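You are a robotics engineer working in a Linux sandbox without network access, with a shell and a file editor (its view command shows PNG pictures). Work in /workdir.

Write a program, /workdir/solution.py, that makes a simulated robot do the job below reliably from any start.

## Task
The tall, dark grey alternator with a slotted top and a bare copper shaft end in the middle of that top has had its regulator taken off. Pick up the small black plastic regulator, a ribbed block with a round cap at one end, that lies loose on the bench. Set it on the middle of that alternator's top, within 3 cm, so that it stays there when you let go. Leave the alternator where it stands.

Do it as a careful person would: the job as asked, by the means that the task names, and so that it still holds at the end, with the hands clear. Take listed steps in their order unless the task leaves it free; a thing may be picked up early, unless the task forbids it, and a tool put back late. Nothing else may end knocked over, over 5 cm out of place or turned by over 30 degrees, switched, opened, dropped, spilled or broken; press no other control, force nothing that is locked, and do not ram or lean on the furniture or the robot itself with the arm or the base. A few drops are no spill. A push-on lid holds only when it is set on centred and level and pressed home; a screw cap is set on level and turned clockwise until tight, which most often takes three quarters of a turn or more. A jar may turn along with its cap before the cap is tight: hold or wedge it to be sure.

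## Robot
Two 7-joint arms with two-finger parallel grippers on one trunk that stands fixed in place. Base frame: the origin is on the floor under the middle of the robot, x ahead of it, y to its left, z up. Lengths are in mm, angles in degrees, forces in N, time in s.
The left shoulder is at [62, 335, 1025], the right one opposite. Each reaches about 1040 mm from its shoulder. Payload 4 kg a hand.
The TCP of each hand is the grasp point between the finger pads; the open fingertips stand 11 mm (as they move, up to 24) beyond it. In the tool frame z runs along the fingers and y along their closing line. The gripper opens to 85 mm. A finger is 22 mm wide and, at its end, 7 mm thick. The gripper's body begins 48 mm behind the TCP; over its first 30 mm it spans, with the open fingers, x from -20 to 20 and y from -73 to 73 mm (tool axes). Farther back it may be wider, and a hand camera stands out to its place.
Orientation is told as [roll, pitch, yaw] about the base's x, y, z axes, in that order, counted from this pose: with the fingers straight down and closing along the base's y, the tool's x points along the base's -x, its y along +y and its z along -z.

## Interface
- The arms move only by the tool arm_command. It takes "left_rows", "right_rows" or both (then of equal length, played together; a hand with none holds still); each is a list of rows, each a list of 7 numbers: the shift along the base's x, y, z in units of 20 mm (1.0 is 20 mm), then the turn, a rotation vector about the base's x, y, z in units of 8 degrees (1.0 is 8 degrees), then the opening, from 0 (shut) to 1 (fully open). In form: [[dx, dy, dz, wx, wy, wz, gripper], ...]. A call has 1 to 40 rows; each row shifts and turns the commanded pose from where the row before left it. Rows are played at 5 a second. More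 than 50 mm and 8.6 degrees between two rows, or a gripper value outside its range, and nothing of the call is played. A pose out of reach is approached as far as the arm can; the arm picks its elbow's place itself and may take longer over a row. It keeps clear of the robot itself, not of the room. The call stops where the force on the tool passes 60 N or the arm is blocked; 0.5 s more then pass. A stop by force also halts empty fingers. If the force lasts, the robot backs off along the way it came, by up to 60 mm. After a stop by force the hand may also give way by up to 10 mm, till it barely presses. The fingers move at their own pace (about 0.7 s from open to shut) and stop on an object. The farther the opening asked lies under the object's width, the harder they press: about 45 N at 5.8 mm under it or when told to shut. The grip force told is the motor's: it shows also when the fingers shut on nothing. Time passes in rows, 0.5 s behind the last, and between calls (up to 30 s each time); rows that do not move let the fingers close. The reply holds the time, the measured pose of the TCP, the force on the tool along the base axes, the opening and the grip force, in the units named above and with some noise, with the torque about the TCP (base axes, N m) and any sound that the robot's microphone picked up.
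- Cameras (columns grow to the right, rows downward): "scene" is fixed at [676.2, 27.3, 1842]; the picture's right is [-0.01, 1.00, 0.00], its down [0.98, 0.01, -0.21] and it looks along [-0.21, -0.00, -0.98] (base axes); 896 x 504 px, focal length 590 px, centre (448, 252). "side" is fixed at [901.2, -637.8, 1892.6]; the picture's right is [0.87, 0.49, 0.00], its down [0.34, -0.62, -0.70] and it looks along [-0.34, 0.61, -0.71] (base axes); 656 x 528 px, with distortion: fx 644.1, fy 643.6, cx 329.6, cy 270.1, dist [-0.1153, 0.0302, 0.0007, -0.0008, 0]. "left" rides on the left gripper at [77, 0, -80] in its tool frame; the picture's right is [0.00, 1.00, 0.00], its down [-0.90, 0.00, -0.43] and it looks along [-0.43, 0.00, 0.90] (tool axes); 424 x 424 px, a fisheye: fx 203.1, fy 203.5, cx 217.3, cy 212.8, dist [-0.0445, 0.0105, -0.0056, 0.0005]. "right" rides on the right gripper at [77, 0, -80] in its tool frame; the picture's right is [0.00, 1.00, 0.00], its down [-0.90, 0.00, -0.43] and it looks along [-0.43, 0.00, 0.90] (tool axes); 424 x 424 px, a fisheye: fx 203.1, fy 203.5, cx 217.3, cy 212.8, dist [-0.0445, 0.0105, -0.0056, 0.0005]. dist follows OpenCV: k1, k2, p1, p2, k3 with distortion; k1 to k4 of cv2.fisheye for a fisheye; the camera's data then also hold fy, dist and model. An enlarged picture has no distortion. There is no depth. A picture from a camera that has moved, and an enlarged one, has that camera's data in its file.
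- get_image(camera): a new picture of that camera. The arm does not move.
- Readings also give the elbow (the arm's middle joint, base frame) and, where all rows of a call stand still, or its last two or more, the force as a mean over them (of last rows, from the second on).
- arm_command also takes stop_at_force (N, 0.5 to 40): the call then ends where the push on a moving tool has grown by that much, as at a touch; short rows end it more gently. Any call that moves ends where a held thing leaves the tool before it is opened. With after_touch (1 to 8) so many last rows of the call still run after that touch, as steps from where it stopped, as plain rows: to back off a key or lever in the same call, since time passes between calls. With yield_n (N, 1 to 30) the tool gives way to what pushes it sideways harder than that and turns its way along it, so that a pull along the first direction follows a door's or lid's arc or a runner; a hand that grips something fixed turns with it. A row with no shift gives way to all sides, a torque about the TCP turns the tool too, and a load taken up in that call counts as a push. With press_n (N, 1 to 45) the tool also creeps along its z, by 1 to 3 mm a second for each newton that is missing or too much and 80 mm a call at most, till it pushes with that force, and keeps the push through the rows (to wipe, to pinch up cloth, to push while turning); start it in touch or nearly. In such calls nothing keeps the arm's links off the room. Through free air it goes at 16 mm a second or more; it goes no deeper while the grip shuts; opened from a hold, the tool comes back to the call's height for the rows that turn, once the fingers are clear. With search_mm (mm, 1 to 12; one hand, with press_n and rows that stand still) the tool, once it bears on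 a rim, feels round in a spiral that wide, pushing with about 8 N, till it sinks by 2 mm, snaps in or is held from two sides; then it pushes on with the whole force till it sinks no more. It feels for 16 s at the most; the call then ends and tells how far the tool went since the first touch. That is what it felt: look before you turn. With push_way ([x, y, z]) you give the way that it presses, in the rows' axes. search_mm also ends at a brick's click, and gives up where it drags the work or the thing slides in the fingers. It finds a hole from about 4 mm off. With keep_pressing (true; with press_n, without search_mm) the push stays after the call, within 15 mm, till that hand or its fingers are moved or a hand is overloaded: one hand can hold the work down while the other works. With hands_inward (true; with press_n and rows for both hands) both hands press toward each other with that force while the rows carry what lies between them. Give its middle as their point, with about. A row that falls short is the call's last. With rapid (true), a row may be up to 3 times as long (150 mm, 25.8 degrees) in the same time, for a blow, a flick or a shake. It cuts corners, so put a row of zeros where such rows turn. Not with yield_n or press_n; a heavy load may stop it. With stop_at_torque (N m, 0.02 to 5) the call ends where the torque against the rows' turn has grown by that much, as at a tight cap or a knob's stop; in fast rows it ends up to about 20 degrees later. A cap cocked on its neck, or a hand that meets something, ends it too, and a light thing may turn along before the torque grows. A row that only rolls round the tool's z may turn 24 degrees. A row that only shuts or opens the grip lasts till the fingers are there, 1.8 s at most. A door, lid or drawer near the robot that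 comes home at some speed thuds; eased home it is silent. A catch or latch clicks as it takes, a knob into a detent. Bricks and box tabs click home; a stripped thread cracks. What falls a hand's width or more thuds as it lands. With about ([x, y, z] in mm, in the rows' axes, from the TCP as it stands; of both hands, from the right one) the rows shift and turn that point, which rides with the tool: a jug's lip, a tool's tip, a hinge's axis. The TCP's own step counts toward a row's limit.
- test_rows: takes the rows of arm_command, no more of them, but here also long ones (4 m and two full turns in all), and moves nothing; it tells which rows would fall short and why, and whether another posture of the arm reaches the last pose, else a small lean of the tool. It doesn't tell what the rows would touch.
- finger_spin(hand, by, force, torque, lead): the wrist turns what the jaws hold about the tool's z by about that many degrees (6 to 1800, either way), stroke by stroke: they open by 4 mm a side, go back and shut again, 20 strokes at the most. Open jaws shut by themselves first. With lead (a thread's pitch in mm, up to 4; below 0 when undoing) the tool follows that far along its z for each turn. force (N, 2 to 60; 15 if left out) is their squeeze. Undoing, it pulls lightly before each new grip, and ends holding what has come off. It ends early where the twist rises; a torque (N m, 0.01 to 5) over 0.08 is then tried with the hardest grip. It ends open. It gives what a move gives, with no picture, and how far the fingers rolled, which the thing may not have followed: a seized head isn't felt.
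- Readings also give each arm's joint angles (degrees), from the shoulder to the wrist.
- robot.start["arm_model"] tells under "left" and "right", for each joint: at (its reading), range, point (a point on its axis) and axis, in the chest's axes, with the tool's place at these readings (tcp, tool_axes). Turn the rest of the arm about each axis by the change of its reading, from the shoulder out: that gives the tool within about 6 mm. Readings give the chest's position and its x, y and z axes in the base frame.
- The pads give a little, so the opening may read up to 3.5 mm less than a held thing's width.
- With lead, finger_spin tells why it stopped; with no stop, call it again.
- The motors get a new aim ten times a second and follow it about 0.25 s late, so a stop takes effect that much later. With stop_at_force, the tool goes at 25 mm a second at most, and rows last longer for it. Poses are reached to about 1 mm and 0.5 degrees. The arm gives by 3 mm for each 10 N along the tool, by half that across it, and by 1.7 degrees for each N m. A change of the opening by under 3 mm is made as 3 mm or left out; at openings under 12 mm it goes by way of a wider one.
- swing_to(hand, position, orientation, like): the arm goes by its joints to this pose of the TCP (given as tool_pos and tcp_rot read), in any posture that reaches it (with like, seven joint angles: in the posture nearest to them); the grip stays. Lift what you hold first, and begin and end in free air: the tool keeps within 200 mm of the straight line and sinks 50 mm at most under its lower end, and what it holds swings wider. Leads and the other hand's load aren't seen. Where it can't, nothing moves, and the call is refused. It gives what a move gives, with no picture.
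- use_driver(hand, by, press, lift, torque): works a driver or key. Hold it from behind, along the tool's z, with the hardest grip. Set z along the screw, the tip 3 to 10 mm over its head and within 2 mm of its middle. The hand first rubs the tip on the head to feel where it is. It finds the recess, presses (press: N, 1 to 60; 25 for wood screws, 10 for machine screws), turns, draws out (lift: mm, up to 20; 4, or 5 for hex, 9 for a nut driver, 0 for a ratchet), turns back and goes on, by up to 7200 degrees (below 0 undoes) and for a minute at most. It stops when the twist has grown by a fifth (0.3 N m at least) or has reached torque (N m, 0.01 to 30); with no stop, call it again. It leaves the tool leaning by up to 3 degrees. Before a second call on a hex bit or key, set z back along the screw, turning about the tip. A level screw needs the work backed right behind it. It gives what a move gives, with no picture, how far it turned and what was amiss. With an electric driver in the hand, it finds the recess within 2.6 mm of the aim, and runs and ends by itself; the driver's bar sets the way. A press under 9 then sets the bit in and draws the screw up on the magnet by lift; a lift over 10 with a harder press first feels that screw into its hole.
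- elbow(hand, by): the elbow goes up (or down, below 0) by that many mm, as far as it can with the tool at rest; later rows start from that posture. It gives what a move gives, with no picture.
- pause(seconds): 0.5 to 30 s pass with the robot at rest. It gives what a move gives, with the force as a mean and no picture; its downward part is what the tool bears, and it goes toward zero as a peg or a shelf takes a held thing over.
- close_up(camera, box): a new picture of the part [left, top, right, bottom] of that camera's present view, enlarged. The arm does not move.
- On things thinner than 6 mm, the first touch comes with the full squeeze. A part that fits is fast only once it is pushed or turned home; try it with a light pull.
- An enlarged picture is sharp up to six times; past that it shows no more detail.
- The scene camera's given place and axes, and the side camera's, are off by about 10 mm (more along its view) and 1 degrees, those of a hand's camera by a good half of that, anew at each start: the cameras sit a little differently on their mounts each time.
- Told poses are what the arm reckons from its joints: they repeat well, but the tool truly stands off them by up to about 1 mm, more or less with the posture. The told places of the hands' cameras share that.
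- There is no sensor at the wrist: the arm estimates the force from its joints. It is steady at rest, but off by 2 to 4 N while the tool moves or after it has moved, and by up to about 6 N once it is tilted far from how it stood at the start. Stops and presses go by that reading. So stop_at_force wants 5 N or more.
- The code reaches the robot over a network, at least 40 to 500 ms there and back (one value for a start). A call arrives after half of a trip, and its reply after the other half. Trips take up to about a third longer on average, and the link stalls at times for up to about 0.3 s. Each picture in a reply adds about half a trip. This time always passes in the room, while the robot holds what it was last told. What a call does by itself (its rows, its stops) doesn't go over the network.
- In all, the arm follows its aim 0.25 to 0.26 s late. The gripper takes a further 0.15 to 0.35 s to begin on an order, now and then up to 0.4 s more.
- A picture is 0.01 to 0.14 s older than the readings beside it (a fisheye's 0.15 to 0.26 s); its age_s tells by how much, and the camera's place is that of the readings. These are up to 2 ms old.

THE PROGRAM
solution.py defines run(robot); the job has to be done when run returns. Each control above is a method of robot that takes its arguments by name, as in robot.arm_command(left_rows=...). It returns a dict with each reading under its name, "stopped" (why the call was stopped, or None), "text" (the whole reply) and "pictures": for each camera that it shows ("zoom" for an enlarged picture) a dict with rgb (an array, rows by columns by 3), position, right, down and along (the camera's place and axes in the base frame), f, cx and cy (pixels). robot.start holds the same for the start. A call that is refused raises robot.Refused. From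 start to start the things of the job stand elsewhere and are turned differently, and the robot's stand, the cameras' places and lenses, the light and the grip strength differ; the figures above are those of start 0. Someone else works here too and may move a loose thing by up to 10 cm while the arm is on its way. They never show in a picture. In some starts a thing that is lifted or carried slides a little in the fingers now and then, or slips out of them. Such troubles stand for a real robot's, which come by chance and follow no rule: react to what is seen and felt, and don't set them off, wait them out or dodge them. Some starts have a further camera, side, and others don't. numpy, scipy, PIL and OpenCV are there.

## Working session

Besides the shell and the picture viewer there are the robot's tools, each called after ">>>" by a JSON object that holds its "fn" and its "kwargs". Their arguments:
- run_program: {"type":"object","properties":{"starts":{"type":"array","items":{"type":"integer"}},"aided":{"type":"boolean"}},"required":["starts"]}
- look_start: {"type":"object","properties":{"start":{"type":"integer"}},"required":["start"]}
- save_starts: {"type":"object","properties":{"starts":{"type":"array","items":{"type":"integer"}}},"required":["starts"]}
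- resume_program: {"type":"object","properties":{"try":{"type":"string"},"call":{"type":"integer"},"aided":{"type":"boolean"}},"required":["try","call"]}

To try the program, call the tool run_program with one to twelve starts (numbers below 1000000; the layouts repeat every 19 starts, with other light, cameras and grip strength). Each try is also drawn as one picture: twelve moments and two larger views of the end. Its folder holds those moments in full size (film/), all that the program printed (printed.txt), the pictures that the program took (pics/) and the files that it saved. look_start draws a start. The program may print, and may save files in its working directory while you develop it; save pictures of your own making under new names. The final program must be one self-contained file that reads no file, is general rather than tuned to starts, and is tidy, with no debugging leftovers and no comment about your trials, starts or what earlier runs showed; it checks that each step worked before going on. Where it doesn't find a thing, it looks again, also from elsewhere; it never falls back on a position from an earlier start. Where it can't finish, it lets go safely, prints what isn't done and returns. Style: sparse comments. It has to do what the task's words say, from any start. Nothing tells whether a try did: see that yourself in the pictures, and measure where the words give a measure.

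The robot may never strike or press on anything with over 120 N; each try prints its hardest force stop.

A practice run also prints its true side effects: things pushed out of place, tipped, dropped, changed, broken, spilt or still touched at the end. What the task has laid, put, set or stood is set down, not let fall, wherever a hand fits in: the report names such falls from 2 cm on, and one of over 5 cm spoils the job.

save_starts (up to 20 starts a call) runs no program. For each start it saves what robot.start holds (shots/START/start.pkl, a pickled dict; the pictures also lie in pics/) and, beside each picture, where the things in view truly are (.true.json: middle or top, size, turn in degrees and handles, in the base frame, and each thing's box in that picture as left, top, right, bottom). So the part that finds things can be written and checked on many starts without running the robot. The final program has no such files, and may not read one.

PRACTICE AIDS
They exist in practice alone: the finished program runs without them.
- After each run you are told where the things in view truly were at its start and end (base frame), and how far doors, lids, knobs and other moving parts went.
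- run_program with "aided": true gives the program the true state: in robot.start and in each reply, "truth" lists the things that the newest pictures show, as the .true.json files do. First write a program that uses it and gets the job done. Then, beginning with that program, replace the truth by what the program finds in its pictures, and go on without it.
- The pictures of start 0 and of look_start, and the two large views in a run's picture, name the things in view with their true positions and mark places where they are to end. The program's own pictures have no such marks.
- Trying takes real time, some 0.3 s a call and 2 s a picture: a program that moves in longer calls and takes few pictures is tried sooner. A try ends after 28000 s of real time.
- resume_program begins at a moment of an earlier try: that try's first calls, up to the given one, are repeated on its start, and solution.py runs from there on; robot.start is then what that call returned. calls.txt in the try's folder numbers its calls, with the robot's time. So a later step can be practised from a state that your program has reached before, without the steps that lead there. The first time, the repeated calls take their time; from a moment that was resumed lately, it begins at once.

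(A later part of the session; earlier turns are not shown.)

>>> {"fn": "run_program", "kwargs": {"starts": [58,59,60,61,62,63,64,65,66,67,68,69], "aided": true}}

```text
start 58: the program ran to its end; ended at 209 s after 77 calls; force stops 0; side effects: none; picture: runs/026_start58/film.png
truly, at the start (base frame, mm): spare regulator middle [702.0, 91.0, 894.0], turned -86.0 degrees; dirty alternator middle [675.0, -58.0, 956.0], turned -78.0 degrees; red test probe middle [584.0, 51.0, 885.0], turned -22.0 degrees; black test probe middle [619.0, -11.0, 885.0], turned -26.0 degrees; cross bit middle [613.0, 310.0, 890.0], turned -103.0 degrees; red test lead middle [551.0, 85.0, 831.0]; cross bit middle [613.0, 324.0, 890.0], turned -105.0 degrees; red tool tin middle [621.0, 312.0, 892.0], turned -19.0 degrees; hand impact driver middle [659.0, -314.0, 895.0], turned -75.0 degrees
truly, at the end (base frame, mm): spare regulator middle [680.0, -56.0, 1037.0], turned -77.0 degrees; dirty alternator middle [675.0, -58.0, 956.0], turned -78.0 degrees; cordless impact wrench middle [819.0, 43.0, 1013.0], turned 105.0 degrees; wrench socket middle [787.0, 163.0, 1070.0], turned to 0.0 degrees (shut 0.0, open 360.0); black test probe middle [619.0, -11.0, 885.0], turned -26.0 degrees; red test probe middle [584.0, 51.0, 885.0], turned -22.0 degrees; vented cover middle [789.0, -105.0, 891.0], turned -82.0 degrees; battery release button middle [811.0, 74.0, 914.0], slid to -0.0 (shut 0.0, open 2.0); wrench battery middle [824.0, 26.0, 901.0], turned 105.0 degrees; small nut middle [804.0, -40.0, 882.0], turned -90.0 degrees; multimeter dial middle [703.0, 212.0, 915.0], turned to 0.0 degrees (shut -100.0, open 100.0); red test lead middle [551.0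, 85.0, 831.0]; digital multimeter middle [712.0, 213.0, 901.0], turned -86.0 degrees; yellow hold button middle [728.0, 234.0, 912.0], slid to -0.0 (shut 0.0, open 2.0); claw rotor middle [951.0, -43.0, 944.0], turned -120.0 degrees; black test lead middle [551.0, 54.0, 806.0]
truly, parts that move: wrench socket turns from 0 (shut) to 360 (open) degrees: 0 at the start, 0 to 0 on the way, 0 at the end; battery release button slides from 0 (shut) to 2 (open) mm: -0 at the start, -0 to -0 on the way, -0 at the end; multimeter dial turns from -100 (shut) to 100 (open) degrees: 0 at the start, 0 to 0 on the way, 0 at the end; yellow hold button slides from 0 (shut) to 2 (open) mm: -0 at the start, -0 to -0 on the way, -0 at the end; red spray button slides from 0 (shut) to 2 (open) mm: -0 at the start, -0 to -0 on the way, -0 at the end; wrench trigger slides from 0 (shut) to 7 (open) mm: -0 at the start, -0 to -0 on the way, -0 at the end; red tin lid turns from 0 (shut) to 180 (open) degrees: 180 at the start, 180 to 180 on the way, 180 at the end
Done: the regulator rests on the alternator, 5 mm from the middle.

start 59: the program ran to its end; ended at 399 s after 143 calls; force stops 0; side effects: none; picture: runs/026_start59/film.png
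truly, at the start (base frame, mm): spare regulator middle [699.0, 95.0, 894.0], turned -178.0 degrees; dirty alternator middle [675.0, -58.0, 956.0], turned -78.0 degrees; red test probe middle [584.0, 51.0, 885.0], turned -22.0 degrees; red test lead middle [551.0, 85.0, 831.0]; black test probe middle [619.0, -11.0, 885.0], turned -26.0 degrees; black test lead middle [551.0, 54.0, 806.0]; cross bit middle [613.0, 310.0, 890.0], turned -103.0 degrees; cross bit middle [613.0, 324.0, 890.0], turned -105.0 degrees; red tool tin middle [621.0, 312.0, 892.0], turned -19.0 degrees; hand impact driver middle [659.0, -314.0, 895.0], turned -75.0 degrees; multimeter dial middle [703.0, 212.0, 915.0], turned to 0.0 degrees (shut -100.0, open 100.0); wrench socket middle [787.0, 163.0, 1070.0], turned to 0.0 degrees (shut 0.0, open 360.0); flat bit middle [652.0, 296.0, 890.0], turned -114.0 degrees
truly, at the end (base frame, mm): spare regulator middle [678.0, -58.0, 1037.0], turned -88.0 degrees; dirty alternator middle [675.0, -58.0, 956.0], turned -78.0 degrees; cordless impact wrench middle [819.0, 43.0, 1013.0], turned 105.0 degrees; wrench socket middle [787.0, 163.0, 1070.0], turned to 0.0 degrees (shut 0.0, open 360.0); black test probe middle [619.0, -11.0, 885.0], turned -26.0 degrees; red test probe middle [579.0, 53.0, 886.0], turned -20.0 degrees; vented cover middle [789.0, -105.0, 891.0], turned -82.0 degrees; wrench battery middle [824.0, 26.0, 901.0], turned 105.0 degrees; small nut middle [804.0, -40.0, 882.0], turned -90.0 degrees; multimeter dial middle [703.0, 212.0, 915.0], turned to 0.0 degrees (shut -100.0, open 100.0); red test lead middle [552.0, 86.0, 831.0]; digital multimeter middle [712.0, 213.0, 901.0], turned -86.0 degrees; yellow hold button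 middle [728.0, 234.0, 912.0], slid to -0.0 (shut 0.0, open 2.0); claw rotor middle [951.0, -43.0, 944.0], turned -120.0 degrees; black test lead middle [552.0, 54.0, 806.0]; red screwdriver middle [665.0, -391.0, 893.0], turned -74.0 degrees
truly, parts that move: multimeter dial turns from -100 (shut) to 100 (open) degrees: 0 at the start, 0 to 0 on the way, 0 at the end; wrench socket turns from 0 (shut) to 360 (open) degrees: 0 at the start, 0 to 0 on the way, 0 at the end; yellow hold button slides from 0 (shut) to 2 (open) mm: -0 at the start, -0 to -0 on the way, -0 at the end; red spray button slides from 0 (shut) to 2 (open) mm: -0 at the start, -0 to -0 on the way, -0 at the end; wrench trigger slides from 0 (shut) to 7 (open) mm: -0 at the start, -0 to -0 on the way, -0 at the end; red tin lid turns from 0 (shut) to 180 (open) degrees: 180 at the start, 180 to 180 on the way, 180 at the end; battery release button slides from 0 (shut) to 2 (open) mm: -0 at the start, -0 to -0 on the way, -0 at the end
Not yet: the hand was stopped on its way.
Done: the regulator rests on the alternator, 3 mm from the middle.

start 60: the program ran to its end; ended at 229 s after 88 calls; force stops 0; side effects: none; picture: runs/026_start60/film.png
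truly, at the start (base frame, mm): spare regulator middle [720.0, 96.0, 894.0], turned -9.0 degrees; dirty alternator middle [675.0, -58.0, 956.0], turned -78.0 degrees; red test probe middle [584.0, 51.0, 885.0], turned -22.0 degrees; red test lead middle [551.0, 85.0, 831.0]; black test probe middle [619.0, -11.0, 885.0], turned -26.0 degrees; cross bit middle [613.0, 310.0, 890.0], turned -103.0 degrees; black test lead middle [551.0, 54.0, 806.0]; cross bit middle [613.0, 324.0, 890.0], turned -105.0 degrees; red tool tin middle [621.0, 313.0, 892.0], turned -19.0 degrees; multimeter dial middle [703.0, 212.0, 915.0], turned to 0.0 degrees (shut -100.0, open 100.0); flat bit middle [652.0, 296.0, 890.0], turned -113.0 degrees
truly, at the end (base frame, mm): spare regulator middle [679.0, -56.0, 1037.0], turned 2.0 degrees; dirty alternator middle [675.0, -58.0, 956.0], turned -78.0 degrees; wrench socket middle [787.0, 163.0, 1070.0], turned to 0.0 degrees (shut 0.0, open 360.0); cordless impact wrench middle [819.0, 43.0, 1013.0], turned 105.0 degrees; black test probe middle [619.0, -11.0, 885.0], turned -26.0 degrees; red test probe middle [584.0, 51.0, 885.0], turned -22.0 degrees; battery release button middle [811.0, 74.0, 914.0], slid to -0.0 (shut 0.0, open 2.0); multimeter dial middle [703.0, 212.0, 915.0], turned to 0.0 degrees (shut -100.0, open 100.0); wrench battery middle [824.0, 27.0, 901.0], turned 105.0 degrees; yellow hold button middle [728.0, 234.0, 912.0], slid to -0.0 (shut 0.0, open 2.0); digital multimeter middle [712.0, 213.0, 901.0], turned -86.0 degrees; small nut middle [804.0, -40.0, 882.0], turned -90.0 degrees; vented cover middle [789.0, -105.0, 891.0], turned -82.0 degrees; red test lead middle [551.0, 85.0, 831.0]; red spray button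 middle [777.0, 384.0, 1079.0], slid to -0.0 (shut 0.0, open 2.0); claw rotor middle [951.0, -43.0, 944.0], turned -120.0 degrees
truly, parts that move: multimeter dial turns from -100 (shut) to 100 (open) degrees: 0 at the start, 0 to 0 on the way, 0 at the end; wrench trigger slides from 0 (shut) to 7 (open) mm: -0 at the start, -0 to -0 on the way, -0 at the end; wrench socket turns from 0 (shut) to 360 (open) degrees: 0 at the start, 0 to 0 on the way, 0 at the end; battery release button slides from 0 (shut) to 2 (open) mm: -0 at the start, -0 to -0 on the way, -0 at the end; yellow hold button slides from 0 (shut) to 2 (open) mm: -0 at the start, -0 to -0 on the way, -0 at the end; red spray button slides from 0 (shut) to 2 (open) mm: -0 at the start, -0 to -0 on the way, -0 at the end; red tin lid turns from 0 (shut) to 180 (open) degrees: 180 at the start, 180 to 180 on the way, 180 at the end
Done: the regulator rests on the alternator, 4 mm from the middle.

start 61: the program ran to its end; ended at 1279 s after 400 calls; force stops 0; side effects: none; picture: runs/026_start61/film.png
truly, at the start (base frame, mm): spare regulator middle [667.0, 98.0, 894.0], turned 8.0 degrees; dirty alternator middle [625.0, -58.0, 956.0], turned -78.0 degrees; black test probe middle [569.0, -11.0, 885.0], turned -26.0 degrees; red test probe middle [534.0, 51.0, 885.0], turned -22.0 degrees; red test lead middle [501.0, 85.0, 831.0]; hand impact driver middle [609.0, -314.0, 895.0], turned -75.0 degrees; cross bit middle [563.0, 310.0, 890.0], turned -103.0 degrees; cross bit middle [563.0, 324.0, 890.0], turned -105.0 degrees; red tool tin middle [571.0, 312.0, 892.0], turned -19.0 degrees; wrench socket middle [737.0, 163.0, 1070.0], turned to 0.0 degrees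 (shut 0.0, open 360.0); black test lead middle [501.0, 54.0, 806.0]; flat bit middle [602.0, 296.0, 890.0], turned -114.0 degrees; multimeter dial middle [653.0, 212.0, 915.0], turned to 0.0 degrees (shut -100.0, open 100.0); flat bit middle [601.0, 307.0, 890.0], turned -117.0 degrees
truly, at the end (base frame, mm): spare regulator middle [628.0, -57.0, 1037.0], turned 55.0 degrees; dirty alternator middle [625.0, -58.0, 956.0], turned -78.0 degrees; cordless impact wrench middle [769.0, 43.0, 1013.0], turned 105.0 degrees; wrench socket middle [737.0, 163.0, 1070.0], turned to 0.0 degrees (shut 0.0, open 360.0); black test probe middle [569.0, -11.0, 885.0], turned -26.0 degrees; battery release button middle [761.0, 74.0, 914.0], slid to -0.0 (shut 0.0, open 2.0); vented cover middle [739.0, -105.0, 891.0], turned -82.0 degrees; wrench battery middle [774.0, 26.0, 901.0], turned 105.0 degrees; red test probe middle [534.0, 51.0, 885.0], turned -22.0 degrees; claw rotor middle [901.0, -43.0, 944.0], turned -120.0 degrees; multimeter dial middle [653.0, 212.0, 915.0], turned to 0.0 degrees (shut -100.0, open 100.0); red screwdriver middle [615.0, -391.0, 893.0], turned -74.0 degrees; plain cover middle [842.0, -166.0, 898.0], turned -89.0 degrees; digital multimeter middle [662.0, 213.0, 901.0], turned -86.0 degrees; front housing middle [878.0, -15.0, 900.0], turned -90.0 degrees; yellow hold button middle [678.0, 234.0, 912.0], slid to -0.0 (shut 0.0, open 2.0)
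truly, parts that move: wrench socket turns from 0 (shut) to 360 (open) degrees: 0 at the start, 0 to 0 on the way, 0 at the end; multimeter dial turns from -100 (shut) to 100 (open) degrees: 0 at the start, 0 to 0 on the way, 0 at the end; wrench trigger slides from 0 (shut) to 7 (open) mm: -0 at the start, -0 to -0 on the way, -0 at the end; battery release button slides from 0 (shut) to 2 (open) mm: -0 at the start, -0 to -0 on the way, -0 at the end; yellow hold button slides from 0 (shut) to 2 (open) mm: -0 at the start, -0 to -0 on the way, -0 at the end; red spray button slides from 0 (shut) to 2 (open) mm: -0 at the start, -0 to -0 on the way, -0 at the end; red tin lid turns from 0 (shut) to 180 (open) degrees: 180 at the start, 180 to 180 on the way, 180 at the end; wrench direction switch slides from -3 (shut) to 3 (open) mm: -3 at the start, -3 to -3 on the way, -3 at the end
Not yet: the regulator is no longer where it was.
Not yet: the regulator was not found.
Not yet: the regulator was not found.
Not yet: the regulator was not found.
Not yet: the hand was stopped on its way.
Done: the regulator rests on the alternator, 3 mm from the middle.

start 62: the program did not end by itself; ended at 40 s after 37 calls; force stops 0; side effects: none; picture: runs/026_start62/film.png
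truly, at the start (base frame, mm): spare regulator middle [744.0, 110.0, 894.0], turned -162.0 degrees; dirty alternator middle [725.0, -58.0, 956.0], turned -78.0 degrees; red test probe middle [634.0, 51.0, 885.0], turned -22.0 degrees; red test lead middle [601.0, 85.0, 831.0]; black test probe middle [669.0, -11.0, 885.0], turned -26.0 degrees
truly, at the end (base frame, mm): spare regulator middle [744.0, 110.0, 894.0], turned -162.0 degrees; dirty alternator middle [725.0, -58.0, 956.0], turned -78.0 degrees; wrench socket middle [837.0, 163.0, 1070.0], turned to 0.0 degrees (shut 0.0, open 360.0); red spray button middle [827.0, 384.0, 1079.0], slid to -0.0 (shut 0.0, open 2.0); multimeter dial middle [753.0, 212.0, 915.0], turned to 0.0 degrees (shut -100.0, open 100.0); cordless impact wrench middle [869.0, 43.0, 1013.0], turned 105.0 degrees; yellow hold button middle [778.0, 234.0, 912.0], slid to -0.0 (shut 0.0, open 2.0); digital multimeter middle [762.0, 213.0, 901.0], turned -86.0 degrees; cross bit middle [663.0, 310.0, 890.0], turned -103.0 degrees; flat bit middle [702.0, 296.0, 890.0], turned -114.0 degrees; red tool tin middle [671.0, 312.0, 892.0], turned -19.0 degrees; flat bit middle [701.0, 307.0, 890.0], turned -117.0 degrees; cross bit middle [663.0, 324.0, 890.0], turned -105.0 degrees; red test probe middle [634.0, 51.0, 885.0], turned -22.0 degrees; red tin lid middle [691.0, 369.0, 892.0], turned to 180.0 degrees (shut 0.0, open 180.0); penetrating oil can middle [847.0, 373.0, 974.0], turned -111.0 degrees
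truly, parts that move: wrench trigger slides from 0 (shut) to 7 (open) mm: -0 at the start, -0 to -0 on the way, -0 at the end; wrench socket turns from 0 (shut) to 360 (open) degrees: 0 at the start, 0 to 0 on the way, 0 at the end; battery release button slides from 0 (shut) to 2 (open) mm: -0 at the start, -0 to -0 on the way, -0 at the end; multimeter dial turns from -100 (shut) to 100 (open) degrees: 0 at the start, 0 to 0 on the way, 0 at the end; yellow hold button slides from 0 (shut) to 2 (open) mm: -0 at the start, -0 to -0 on the way, -0 at the end; red spray button slides from 0 (shut) to 2 (open) mm: -0 at the start, -0 to -0 on the way, -0 at the end; red tin lid turns from 0 (shut) to 180 (open) degrees: 180 at the start, 180 to 180 on the way, 180 at the end

start 63: the program ran to its end; ended at 224 s after 78 calls; force stops 0; side effects: none; picture: runs/026_start63/film.png
truly, at the start (base frame, mm): spare regulator middle [752.0, 117.0, 894.0], turned 110.0 degrees; dirty alternator middle [725.0, -58.0, 956.0], turned -78.0 degrees; red test probe middle [634.0, 51.0, 885.0], turned -22.0 degrees; red test lead middle [601.0, 85.0, 831.0]; black test probe middle [669.0, -11.0, 885.0], turned -26.0 degrees
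truly, at the end (base frame, mm): spare regulator middle [728.0, -56.0, 1037.0], turned 82.0 degrees; dirty alternator middle [725.0, -58.0, 956.0], turned -78.0 degrees; cordless impact wrench middle [869.0, 43.0, 1013.0], turned 105.0 degrees; wrench socket middle [837.0, 163.0, 1070.0], turned to 0.0 degrees (shut 0.0, open 360.0); black test probe middle [669.0, -11.0, 885.0], turned -26.0 degrees; red test probe middle [634.0, 51.0, 885.0], turned -22.0 degrees; vented cover middle [839.0, -105.0, 891.0], turned -82.0 degrees; small nut middle [854.0, -40.0, 882.0], turned -90.0 degrees; red test lead middle [601.0, 85.0, 831.0]; wrench battery middle [874.0, 26.0, 901.0], turned 105.0 degrees; multimeter dial middle [753.0, 212.0, 915.0], turned to 0.0 degrees (shut -100.0, open 100.0); black test lead middle [601.0, 54.0, 806.0]; digital multimeter middle [762.0, 213.0, 901.0], turned -86.0 degrees; hand impact driver middle [709.0, -314.0, 895.0], turned -75.0 degrees
truly, parts that move: wrench trigger slides from 0 (shut) to 7 (open) mm: -0 at the start, -0 to -0 on the way, -0 at the end; wrench socket turns from 0 (shut) to 360 (open) degrees: 0 at the start, 0 to 0 on the way, 0 at the end; multimeter dial turns from -100 (shut) to 100 (open) degrees: 0 at the start, 0 to 0 on the way, 0 at the end; red spray button slides from 0 (shut) to 2 (open) mm: -0 at the start, -0 to -0 on the way, -0 at the end; red tin lid turns from 0 (shut) to 180 (open) degrees: 180 at the start, 180 to 180 on the way, 180 at the end; battery release button slides from 0 (shut) to 2 (open) mm: -0 at the start, -0 to -0 on the way, -0 at the end
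Done: the regulator rests on the alternator, 3 mm from the middle.

start 64: the program ran to its end; ended at 193 s after 75 calls; force stops 0; side effects: none; picture: runs/026_start64/film.png
truly, at the start (base frame, mm): spare regulator middle [762.0, 128.0, 894.0], turned 79.0 degrees; dirty alternator middle [725.0, -8.0, 956.0], turned -78.0 degrees
truly, at the end (base frame, mm): spare regulator middle [726.0, -7.0, 1037.0], turned 73.0 degrees; dirty alternator middle [725.0, -8.0, 956.0], turned -78.0 degrees; wrench socket middle [837.0, 213.0, 1070.0], turned to 0.0 degrees (shut 0.0, open 360.0); cordless impact wrench middle [870.0, 93.0, 1013.0], turned 105.0 degrees; black test probe middle [669.0, 39.0, 885.0], turned -26.0 degrees; red test probe middle [634.0, 101.0, 885.0], turned -22.0 degrees; battery release button middle [861.0, 124.0, 914.0], slid to -0.0 (shut 0.0, open 2.0); multimeter dial middle [753.0, 262.0, 915.0], turned to 0.0 degrees (shut -100.0, open 100.0); wrench battery middle [874.0, 76.0, 901.0], turned 105.0 degrees; vented cover middle [839.0, -55.0, 891.0], turned -82.0 degrees; digital multimeter middle [762.0, 263.0, 901.0], turned -86.0 degrees; small nut middle [854.0, 10.0, 882.0], turned -90.0 degrees; red test lead middle [602.0, 135.0, 831.0]; black test lead middle [602.0, 104.0, 806.0]; red spray button middle [827.0, 434.0, 1079.0], slid to -0.0 (shut 0.0, open 2.0); flat bit middle [702.0, 346.0, 890.0], turned -114.0 degrees
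truly, parts that move: wrench trigger slides from 0 (shut) to 7 (open) mm: -0 at the start, -0 to -0 on the way, -0 at the end; wrench socket turns from 0 (shut) to 360 (open) degrees: 0 at the start, 0 to 0 on the way, 0 at the end; battery release button slides from 0 (shut) to 2 (open) mm: -0 at the start, -0 to -0 on the way, -0 at the end; multimeter dial turns from -100 (shut) to 100 (open) degrees: 0 at the start, 0 to 0 on the way, 0 at the end; red spray button slides from 0 (shut) to 2 (open) mm: -0 at the start, -0 to -0 on the way, -0 at the end; red tin lid turns from 0 (shut) to 180 (open) degrees: 180 at the start, 180 to 180 on the way, 180 at the end
Done: the regulator rests on the alternator, 1 mm from the middle.

start 65: the program crashed; ended at 53 s after 44 calls; force stops 0; side effects: none; picture: runs/026_start65/film.png
truly, at the start (base frame, mm): spare regulator middle [661.0, 76.0, 894.0], turned -86.0 degrees; dirty alternator middle [625.0, -108.0, 956.0], turned -78.0 degrees; claw rotor middle [656.0, 626.0, 941.0], turned -97.0 degrees; front housing middle [631.0, 621.0, 900.0], turned -90.0 degrees; black test probe middle [569.0, -61.0, 885.0], turned -26.0 degrees; red test probe middle [534.0, 1.0, 885.0], turned -22.0 degrees
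truly, at the end (base frame, mm): spare regulator middle [661.0, 76.0, 894.0], turned -86.0 degrees; dirty alternator middle [625.0, -108.0, 956.0], turned -78.0 degrees; wrench socket middle [737.0, 113.0, 1070.0], turned to 0.0 degrees (shut 0.0, open 360.0); red spray button middle [727.0, 334.0, 1079.0], slid to -0.0 (shut 0.0, open 2.0); cordless impact wrench middle [769.0, -7.0, 1013.0], turned 105.0 degrees; multimeter dial middle [653.0, 162.0, 915.0], turned to 0.0 degrees (shut -100.0, open 100.0); penetrating oil can middle [746.0, 323.0, 974.0], turned -111.0 degrees; digital multimeter middle [662.0, 163.0, 901.0], turned -86.0 degrees; flat bit middle [602.0, 246.0, 890.0], turned -113.0 degrees; flat bit middle [601.0, 257.0, 890.0], turned -117.0 degrees; cross bit middle [563.0, 260.0, 890.0], turned -103.0 degrees; red tool tin middle [571.0, 263.0, 892.0], turned -19.0 degrees; cross bit middle [563.0, 274.0, 890.0], turned -105.0 degrees; red tin lid middle [591.0, 319.0, 892.0], turned to 180.0 degrees (shut 0.0, open 180.0); battery release button middle [761.0, 24.0, 914.0], slid to -0.0 (shut 0.0, open 2.0); short brown hose middle [691.0, 337.0, 886.0]
truly, parts that move: wrench socket turns from 0 (shut) to 360 (open) degrees: 0 at the start, 0 to 0 on the way, 0 at the end; wrench trigger slides from 0 (shut) to 7 (open) mm: -0 at the start, -0 to -0 on the way, -0 at the end; multimeter dial turns from -100 (shut) to 100 (open) degrees: 0 at the start, 0 to 0 on the way, 0 at the end; battery release button slides from 0 (shut) to 2 (open) mm: -0 at the start, -0 to -0 on the way, -0 at the end; red spray button slides from 0 (shut) to 2 (open) mm: -0 at the start, -0 to -0 on the way, -0 at the end; red tin lid turns from 0 (shut) to 180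 (open) degrees: 180 at the start, 180 to 180 on the way, 180 at the end
solution.py:286: RuntimeWarning: invalid value encountered in divide
  return views[0].focal[0] * (m * v).sum(1) / np.sqrt((m * m + n * n).sum(1))
Traceback (most recent call last):
  File "solution.py", line 1397, in run
    _run(LOG['spy'])
    ~~~~^^^^^^^^^^^^
  File "solution.py", line 1293, in run
    job.survey(shift)
    ~~~~~~~~~~^^^^^^^
  File "solution.py", line 1122, in survey
    arm.offset, points = calibrate(views)
                         ~~~~~~~~~^^^^^^^
  File "solution.py", line 1353, in g
    out = f(*a, **k)
  File "solution.py", line 294, in calibrate
    x = least_squares(lambda y: np.r_[miss(y), y / np.repeat([20, 2], 3)], x, loss="cauchy", f_scale=scale).x
        ~~~~~~~~~~~~~^^^^^^^^^^^^^^^^^^^^^^^^^^^^^^^^^^^^^^^^^^^^^^^^^^^^^^^^^^^^^^^^^^^^^^^^^^^^^^^^^^^^^^
ValueError: Residuals are not finite in the initial point.

start 66: the program did not end by itself; ended at 47 s after 37 calls; force stops 0; side effects: none; picture: runs/026_start66/film.png
truly, at the start (base frame, mm): spare regulator middle [713.0, 80.0, 894.0], turned -85.0 degrees; dirty alternator middle [675.0, -58.0, 956.0], turned -78.0 degrees; red test probe middle [584.0, 51.0, 885.0], turned -22.0 degrees; red test lead middle [551.0, 85.0, 831.0]; black test probe middle [619.0, -11.0, 885.0], turned -26.0 degrees; cross bit middle [613.0, 310.0, 890.0], turned -103.0 degrees; cross bit middle [613.0, 324.0, 890.0], turned -105.0 degrees; red tool tin middle [621.0, 312.0, 892.0], turned -19.0 degrees; black test lead middle [551.0, 54.0, 806.0]; flat bit middle [652.0, 296.0, 890.0], turned -114.0 degrees; hand impact driver middle [659.0, -314.0, 895.0], turned -75.0 degrees
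truly, at the end (base frame, mm): spare regulator middle [713.0, 80.0, 894.0], turned -85.0 degrees; dirty alternator middle [675.0, -58.0, 956.0], turned -78.0 degrees; wrench socket middle [787.0, 163.0, 1070.0], turned to 0.0 degrees (shut 0.0, open 360.0); red spray button middle [777.0, 384.0, 1079.0], slid to -0.0 (shut 0.0, open 2.0); cordless impact wrench middle [819.0, 43.0, 1013.0], turned 105.0 degrees; multimeter dial middle [703.0, 212.0, 915.0], turned to 0.0 degrees (shut -100.0, open 100.0); yellow hold button middle [728.0, 234.0, 912.0], slid to -0.0 (shut 0.0, open 2.0); digital multimeter middle [712.0, 213.0, 901.0], turned -86.0 degrees; flat bit middle [652.0, 296.0, 890.0], turned -114.0 degrees; flat bit middle [651.0, 307.0, 890.0], turned -117.0 degrees; cross bit middle [613.0, 310.0, 890.0], turned -103.0 degrees; penetrating oil can middle [797.0, 373.0, 974.0], turned -111.0 degrees; red tool tin middle [621.0, 312.0, 892.0], turned -19.0 degrees; cross bit middle [613.0, 324.0, 890.0], turned -105.0 degrees; red test probe middle [584.0, 51.0, 885.0], turned -22.0 degrees; battery release button middle [811.0, 74.0, 914.0], slid to -0.0 (shut 0.0, open 2.0)
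truly, parts that move: wrench trigger slides from 0 (shut) to 7 (open) mm: -0 at the start, -0 to -0 on the way, -0 at the end; wrench socket turns from 0 (shut) to 360 (open) degrees: 0 at the start, 0 to 0 on the way, 0 at the end; battery release button slides from 0 (shut) to 2 (open) mm: -0 at the start, -0 to -0 on the way, -0 at the end; multimeter dial turns from -100 (shut) to 100 (open) degrees: 0 at the start, 0 to 0 on the way, 0 at the end; yellow hold button slides from 0 (shut) to 2 (open) mm: -0 at the start, -0 to -0 on the way, -0 at the end; red spray button slides from 0 (shut) to 2 (open) mm: -0 at the start, -0 to -0 on the way, -0 at the end; red tin lid turns from 0 (shut) to 180 (open) degrees: 180 at the start, 180 to 180 on the way, 180 at the end

start 67: the program ran to its end; ended at 400 s after 140 calls; force stops 0; side effects: none; picture: runs/026_start67/film.png
truly, at the start (base frame, mm): spare regulator middle [752.0, 111.0, 894.0], turned -16.0 degrees; dirty alternator middle [725.0, -58.0, 956.0], turned -78.0 degrees; red test probe middle [634.0, 51.0, 885.0], turned -22.0 degrees; black test probe middle [669.0, -11.0, 885.0], turned -26.0 degrees
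truly, at the end (base frame, mm): spare regulator middle [728.0, -55.0, 1037.0], turned 0.0 degrees; dirty alternator middle [725.0, -58.0, 956.0], turned -78.0 degrees; wrench socket middle [837.0, 163.0, 1070.0], turned to 0.0 degrees (shut 0.0, open 360.0); cordless impact wrench middle [869.0, 43.0, 1013.0], turned 105.0 degrees; wrench trigger middle [866.0, 55.0, 1020.0], slid to -0.0 (shut 0.0, open 7.0); red test probe middle [634.0, 51.0, 885.0], turned -22.0 degrees; black test probe middle [669.0, -11.0, 885.0], turned -26.0 degrees; multimeter dial middle [753.0, 212.0, 915.0], turned to 0.0 degrees (shut -100.0, open 100.0); digital multimeter middle [762.0, 213.0, 901.0], turned -86.0 degrees; wrench battery middle [874.0, 27.0, 901.0], turned 105.0 degrees; red test lead middle [601.0, 85.0, 831.0]; vented cover middle [839.0, -105.0, 891.0], turned -82.0 degrees; small nut middle [854.0, -40.0, 882.0], turned -90.0 degrees; black test lead middle [601.0, 54.0, 806.0]; red spray button middle [827.0, 384.0, 1079.0], slid to -0.0 (shut 0.0, open 2.0); flat bit middle [702.0, 296.0, 890.0], turned -113.0 degrees
truly, parts that move: wrench socket turns from 0 (shut) to 360 (open) degrees: 0 at the start, 0 to 0 on the way, 0 at the end; multimeter dial turns from -100 (shut) to 100 (open) degrees: 0 at the start, 0 to 0 on the way, 0 at the end; wrench trigger slides from 0 (shut) to 7 (open) mm: -0 at the start, -0 to -0 on the way, -0 at the end; red spray button slides from 0 (shut) to 2 (open) mm: -0 at the start, -0 to -0 on the way, -0 at the end; red tin lid turns from 0 (shut) to 180 (open) degrees: 180 at the start, 180 to 180 on the way, 180 at the end; battery release button slides from 0 (shut) to 2 (open) mm: -0 at the start, -0 to -0 on the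 way, -0 at the end
Not yet: the regulator slipped from the fingers.
Done: the regulator rests on the alternator, 3 mm from the middle.

start 68: the program ran to its end; ended at 215 s after 81 calls; force stops 0; side effects: none; picture: runs/026_start68/film.png
truly, at the start (base frame, mm): spare regulator middle [738.0, 155.0, 894.0], turned 0.0 degrees; dirty alternator middle [725.0, -8.0, 956.0], turned -78.0 degrees; red test probe middle [634.0, 101.0, 885.0], turned -22.0 degrees; red test lead middle [601.0, 135.0, 831.0]
truly, at the end (base frame, mm): spare regulator middle [726.0, -6.0, 1037.0], turned 55.0 degrees; dirty alternator middle [725.0, -8.0, 956.0], turned -78.0 degrees; wrench socket middle [837.0, 213.0, 1070.0], turned to 0.0 degrees (shut 0.0, open 360.0); cordless impact wrench middle [869.0, 93.0, 1013.0], turned 105.0 degrees; black test probe middle [669.0, 39.0, 885.0], turned -26.0 degrees; red test probe middle [634.0, 101.0, 885.0], turned -22.0 degrees; battery release button middle [861.0, 124.0, 914.0], slid to -0.0 (shut 0.0, open 2.0); multimeter dial middle [753.0, 262.0, 915.0], turned to 0.0 degrees (shut -100.0, open 100.0); wrench battery middle [874.0, 77.0, 901.0], turned 105.0 degrees; vented cover middle [839.0, -55.0, 891.0], turned -82.0 degrees; digital multimeter middle [762.0, 263.0, 901.0], turned -86.0 degrees; small nut middle [854.0, 10.0, 882.0], turned -90.0 degrees; yellow hold button middle [778.0, 284.0, 912.0], slid to -0.0 (shut 0.0, open 2.0); red test lead middle [601.0, 135.0, 831.0]; black test lead middle [601.0, 104.0, 806.0]; red spray button middle [827.0, 434.0, 1079.0], slid to -0.0 (shut 0.0, open 2.0)
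truly, parts that move: wrench socket turns from 0 (shut) to 360 (open) degrees: 0 at the start, 0 to 0 on the way, 0 at the end; battery release button slides from 0 (shut) to 2 (open) mm: -0 at the start, -0 to -0 on the way, -0 at the end; wrench trigger slides from 0 (shut) to 7 (open) mm: -0 at the start, -0 to -0 on the way, -0 at the end; multimeter dial turns from -100 (shut) to 100 (open) degrees: 0 at the start, 0 to 0 on the way, 0 at the end; yellow hold button slides from 0 (shut) to 2 (open) mm: -0 at the start, -0 to -0 on the way, -0 at the end; red spray button slides from 0 (shut) to 2 (open) mm: -0 at the start, -0 to -0 on the way, -0 at the end; red tin lid turns from 0 (shut) to 180 (open) degrees: 180 at the start, 180 to 180 on the way, 180 at the end
Done: the regulator rests on the alternator, 2 mm from the middle.

start 69: the program did not end by itself; ended at 49 s after 37 calls; force stops 0; side effects: none; picture: runs/026_start69/film.png
truly, at the start (base frame, mm): spare regulator middle [691.0, 60.0, 894.0], turned 10.0 degrees; dirty alternator middle [675.0, -108.0, 956.0], turned -78.0 degrees; red test probe middle [584.0, 1.0, 885.0], turned -22.0 degrees; black test probe middle [619.0, -61.0, 885.0], turned -26.0 degrees; red test lead middle [551.0, 35.0, 831.0]; cross bit middle [613.0, 260.0, 890.0], turned -103.0 degrees; cross bit middle [613.0, 274.0, 890.0], turned -105.0 degrees; red tool tin middle [621.0, 262.0, 892.0], turned -19.0 degrees; wrench socket middle [787.0, 113.0, 1070.0], turned to 0.0 degrees (shut 0.0, open 360.0)
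truly, at the end (base frame, mm): spare regulator middle [691.0, 60.0, 894.0], turned 10.0 degrees; dirty alternator middle [675.0, -108.0, 956.0], turned -78.0 degrees; wrench socket middle [787.0, 113.0, 1070.0], turned to 0.0 degrees (shut 0.0, open 360.0); red spray button middle [777.0, 334.0, 1079.0], slid to -0.0 (shut 0.0, open 2.0); multimeter dial middle [703.0, 162.0, 915.0], turned to 0.0 degrees (shut -100.0, open 100.0); cordless impact wrench middle [819.0, -7.0, 1013.0], turned 105.0 degrees; penetrating oil can middle [797.0, 323.0, 974.0], turned -111.0 degrees; flat bit middle [652.0, 246.0, 890.0], turned -114.0 degrees; digital multimeter middle [712.0, 163.0, 901.0], turned -86.0 degrees; cross bit middle [613.0, 260.0, 890.0], turned -103.0 degrees; flat bit middle [651.0, 257.0, 890.0], turned -117.0 degrees; red tool tin middle [621.0, 262.0, 892.0], turned -19.0 degrees; cross bit middle [613.0, 274.0, 890.0], turned -105.0 degrees; red tin lid middle [641.0, 319.0, 892.0], turned to 180.0 degrees (shut 0.0, open 180.0); short brown hose middle [741.0, 337.0, 886.0]; red test probe middle [584.0, 1.0, 885.0], turned -22.0 degrees
truly, parts that move: wrench socket turns from 0 (shut) to 360 (open) degrees: 0 at the start, 0 to 0 on the way, 0 at the end; wrench trigger slides from 0 (shut) to 7 (open) mm: -0 at the start, -0 to -0 on the way, -0 at the end; multimeter dial turns from -100 (shut) to 100 (open) degrees: 0 at the start, 0 to 0 on the way, 0 at the end; red spray button slides from 0 (shut) to 2 (open) mm: -0 at the start, -0 to -0 on the way, -0 at the end; red tin lid turns from 0 (shut) to 180 (open) degrees: 180 at the start, 180 to 180 on the way, 180 at the end; battery release button slides from 0 (shut) to 2 (open) mm: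 -0 at the start, -0 to -0 on the way, -0 at the end
```

```bash
cd /workdir; for s in 62 66 69; do echo == $s; ls -la runs/026_start$s | head -12; tail -4 runs/026_start$s/log.txt | cut -c1-200; cat runs/026_start$s/printed.txt | tail -5; tail -2 runs/026_start$s/calls.txt | cut -c1-200; done; echo == 65; cut -c1-200 runs/026_start65/log.txt; free -m; dmesg 2>/dev/null | tail -15; ps aux --sort=-rss | head -8 | cut -c1-200
```

```text
== 62
total 1408
drwxr-xr-x  4 agent agent    4096 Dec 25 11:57 .
drwxr-xr-x 90 agent agent    4096 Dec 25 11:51 ..
-rw-r--r--  1 agent agent     774 Jan  1  1970 calls.txt
drwxr-xr-x  2 agent agent    4096 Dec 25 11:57 film
-rw-r--r--  1 agent agent 1347211 Jan  1  1970 film.png
-rw-r--r--  1 agent agent    1924 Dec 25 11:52 log.txt
drwxr-xr-x  2 agent agent    4096 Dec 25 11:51 pics
-rw-r--r--  1 agent agent       0 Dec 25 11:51 printed.txt
-rw-r--r--  1 agent agent   69534 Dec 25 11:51 solution.py
#29 32.2s 4rows gNone [ 683.5  159.6 1212.8] lean 30 az 180 flip q567 [-10, 77, -10] F[0.5, 1.9, 0.4] w85.1 | reg [744.0, 110.0, 894.0] yaw -162.0 tilt 0   
#32 35.4s 7rows gNone [ 694.7  226.6 1214.7] lean 28 az 201 flip q567 [-13, 87, -43] F[1.2, 2.2, -0.7] w85.1 | reg [744.0, 110.0, 894.0] yaw -162.0 tilt 0   
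#35 38.8s 8rows gNone [ 624.7  185.2 1220.3] lean 20 az 180 flip q567 [-21, 93, -84] F[1.0, 0.4, 0.9] w85.1 | reg [744.0, 110.0, 894.0] yaw -162.0 tilt 0   
   calibrate (8.1s) [4.9 8.4 7.8] rpy [0.2 0.3 0.3]
36 39.8 s arm_command
37 39.9 s get_image
== 66
total 1584
drwxr-xr-x  4 agent agent    4096 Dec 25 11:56 .
drwxr-xr-x 90 agent agent    4096 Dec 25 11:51 ..
-rw-r--r--  1 agent agent     776 Jan  1  1970 calls.txt
drwxr-xr-x  2 agent agent    4096 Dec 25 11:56 film
-rw-r--r--  1 agent agent 1525399 Jan  1  1970 film.png
-rw-r--r--  1 agent agent    1909 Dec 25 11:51 log.txt
drwxr-xr-x  2 agent agent    4096 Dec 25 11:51 pics
-rw-r--r--  1 agent agent       0 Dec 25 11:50 printed.txt
-rw-r--r--  1 agent agent   69534 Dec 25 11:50 solution.py
#29 37.7s 4rows gNone [ 683.6  161.  1212. ] lean 30 az 180 flip q567 [-3, 77, -13] F[-0.2, 1.3, -0.8] w85.1 | reg [713.0, 80.0, 894.0] yaw -85.0 tilt 0   
#32 41.4s 7rows gNone [ 694.7  225.9 1215.5] lean 28 az 200 flip q567 [-4, 86, -47] F[-1.3, -0.3, -0.3] w85.1 | reg [713.0, 80.0, 894.0] yaw -85.0 tilt 0   
#35 45.3s 8rows gNone [ 625.6  184.3 1220.5] lean 20 az 179 flip q567 [-14, 92, -87] F[0.0, 0.9, -1.7] w85.1 | reg [713.0, 80.0, 894.0] yaw -85.0 tilt 0   
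   calibrate (6.7s) [-2.3 -3.   9.7] rpy [0.2 0.8 0.2]
36 46.5 s arm_command
37 46.7 s get_image
== 69
total 1564
drwxr-xr-x  4 agent agent    4096 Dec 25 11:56 .
drwxr-xr-x 90 agent agent    4096 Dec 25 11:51 ..
-rw-r--r--  1 agent agent     776 Jan  1  1970 calls.txt
drwxr-xr-x  2 agent agent    4096 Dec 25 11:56 film
-rw-r--r--  1 agent agent 1506045 Jan  1  1970 film.png
-rw-r--r--  1 agent agent    1895 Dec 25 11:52 log.txt
drwxr-xr-x  2 agent agent    4096 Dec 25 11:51 pics
-rw-r--r--  1 agent agent       0 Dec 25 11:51 printed.txt
-rw-r--r--  1 agent agent   69534 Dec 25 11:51 solution.py
#29 39.4s 4rows gNone [ 682.9  160.5 1211.7] lean 30 az 179 flip q567 [-10, 77, -10] F[0.7, -1.3, 0.5] w85.1 | reg [691.0, 60.0, 894.0] yaw 10.0 tilt 0   
#32 43.3s 7rows gNone [ 694.4  226.4 1214.7] lean 28 az 200 flip q567 [-11, 87, -44] F[2.0, -1.1, 0.8] w85.1 | reg [691.0, 60.0, 894.0] yaw 10.0 tilt 0   
#35 47.5s 8rows gNone [ 624.8  184.6 1220.8] lean 20 az 180 flip q567 [-21, 93, -84] F[0.7, -1.0, -0.3] w85.1 | reg [691.0, 60.0, 894.0] yaw 10.0 tilt 0   
   calibrate (7.2s) [-3.4 -3.4 -0.1] rpy [-0.6 -0.6  0.2]
36 48.6 s arm_command
37 48.9 s get_image
== 65
#2 9.6s 15rows gNone [ 588.5   32.6 1220. ] lean 24 az 172 low q567 [-59, 101, -176] F[1.8, 0.3, -1.3] w85.3 | reg [661.0, 76.0, 894.0] yaw -86.0 tilt 0   
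#3 elbow 71 -> [202.1, 72.1, 1324.9]
#4 12.1s 2rows gNone [ 597.3   11.9 1221.1] lean 26 az 171 low q567 [-83, 110, -176] F[1.2, 0.5, -0.7] w85.3 | reg [661.0, 76.0, 894.0] yaw -86.0 tilt 0  REACH 
#7 14.6s 3rows gNone [ 607.6   69.5 1215.2] lean 33 az 185 low q567 [-77, 103, -176] F[2.4, -1.2, -0.8] w85.3 | reg [661.0, 76.0, 894.0] yaw -86.0 tilt 0   
#8 elbow 160 -> [220.2, 14.1, 1251.8]
#11 18.0s 3rows gNone [ 619.2  159.7 1221.5] lean 20 az 180 low q567 [-68, 110, -170] F[1.8, -0.8, -1.2] w85.3 | reg [661.0, 76.0, 894.0] yaw -86.0 tilt 0   
#12 elbow 84 -> [244.0, 140.0, 1352.0]
#15 22.4s 4rows gNone [ 635.9  272.  1211.7] lean 33 az 172 low q567 [-49, 78, -166] F[2.5, -0.6, -1.2] w85.3 | reg [661.0, 76.0, 894.0] yaw -86.0 tilt 0   
#16 elbow 44 -> [178.1, 199.1, 1407.0]
#19 27.0s 8rows gNone [ 645.1  234.1 1217.4] lean 31 az 175 low q567 [-83, 106, -175] F[1.6, 1.9, -1.0] w85.3 | reg [661.0, 76.0, 894.0] yaw -86.0 tilt 0  REACH 
#22 29.1s 10rows gNone [ 645.   234.5 1217.8] lean 31 az 175 low q567 [-83, 106, -175] F[1.6, 1.7, -1.1] w85.3 | reg [661.0, 76.0, 894.0] yaw -86.0 tilt 0  REACH 
#25 31.2s 15rows gNone [ 644.3  233.6 1216.7] lean 31 az 175 low q567 [-85, 107, -175] F[2.5, 0.6, -0.9] w85.3 | reg [661.0, 76.0, 894.0] yaw -86.0 tilt 0  REACH 
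#28 33.3s 15rows gNone [ 644.2  233.5 1216.7] lean 31 az 175 low q567 [-85, 107, -175] F[2.5, 0.4, -1.1] w85.3 | reg [661.0, 76.0, 894.0] yaw -86.0 tilt 0  REACH 
#31 35.4s 15rows gNone [ 644.2  233.5 1216.8] lean 31 az 175 low q567 [-85, 107, -175] F[2.7, 0.5, -1.0] w85.3 | reg [661.0, 76.0, 894.0] yaw -86.0 tilt 0  REACH 
#34 37.6s 15rows gNone [ 644.   233.3 1215.6] lean 31 az 175 low q567 [-84, 108, -175] F[3.0, 0.7, -0.7] w85.3 | reg [661.0, 76.0, 894.0] yaw -86.0 tilt 0  REACH 
#37 42.5s 15rows gNone [ 670.7  230.5 1216.1] lean 24 az 185 low q567 [-64, 103, -101] F[2.4, -0.9, 0.1] w85.3 | reg [661.0, 76.0, 894.0] yaw -86.0 tilt 0   
#38 elbow 70 -> [255.8, 231.0, 1383.9]
#39 48.5s 13rows gNone [ 694.1  226.3 1214.8] lean 28 az 200 flip q567 [-4, 86, -47] F[2.7, -0.6, -1.1] w85.3 | reg [661.0, 76.0, 894.0] yaw -86.0 tilt 0   
#42 52.0s 8rows gNone [ 624.   185.  1219.8] lean 20 az 180 flip q567 [-13, 91, -87] F[1.8, 0.5, -0.9] w85.3 | reg [661.0, 76.0, 894.0] yaw -86.0 tilt 0   
               total        used        free      shared  buff/cache   available
Mem:            3984         358        3411          13         438        3626
Swap:              0           0           0
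USER       PID %CPU %MEM    VSZ   RSS TTY      STAT START   TIME COMMAND
root         1  0.3  0.3  65844 13616 ?        S<Ll 05:32   1:31 /process_api --firecracker-init --addr 0.0.0.0:2024 --max-ws-buffer-size 32768 --block-local-connections --log-vsock-port 5002 --contro
agent     6536  0.0  0.1   7112  4236 ?        R    12:34   0:00 ps aux --sort=-rss
agent     6538  0.0  0.0   7696  3400 ?        S    12:34   0:00 cut -c1-200
agent     6537  0.0  0.0   7696  3372 ?        S    12:34   0:00 head -8
agent      445  0.0  0.0   5976  3228 ?        Ss   05:32   0:00 bash /dev/fd/3
agent     6504  0.0  0.0   5976  3220 ?        S    12:34   0:00 bash /dev/fd/3
```

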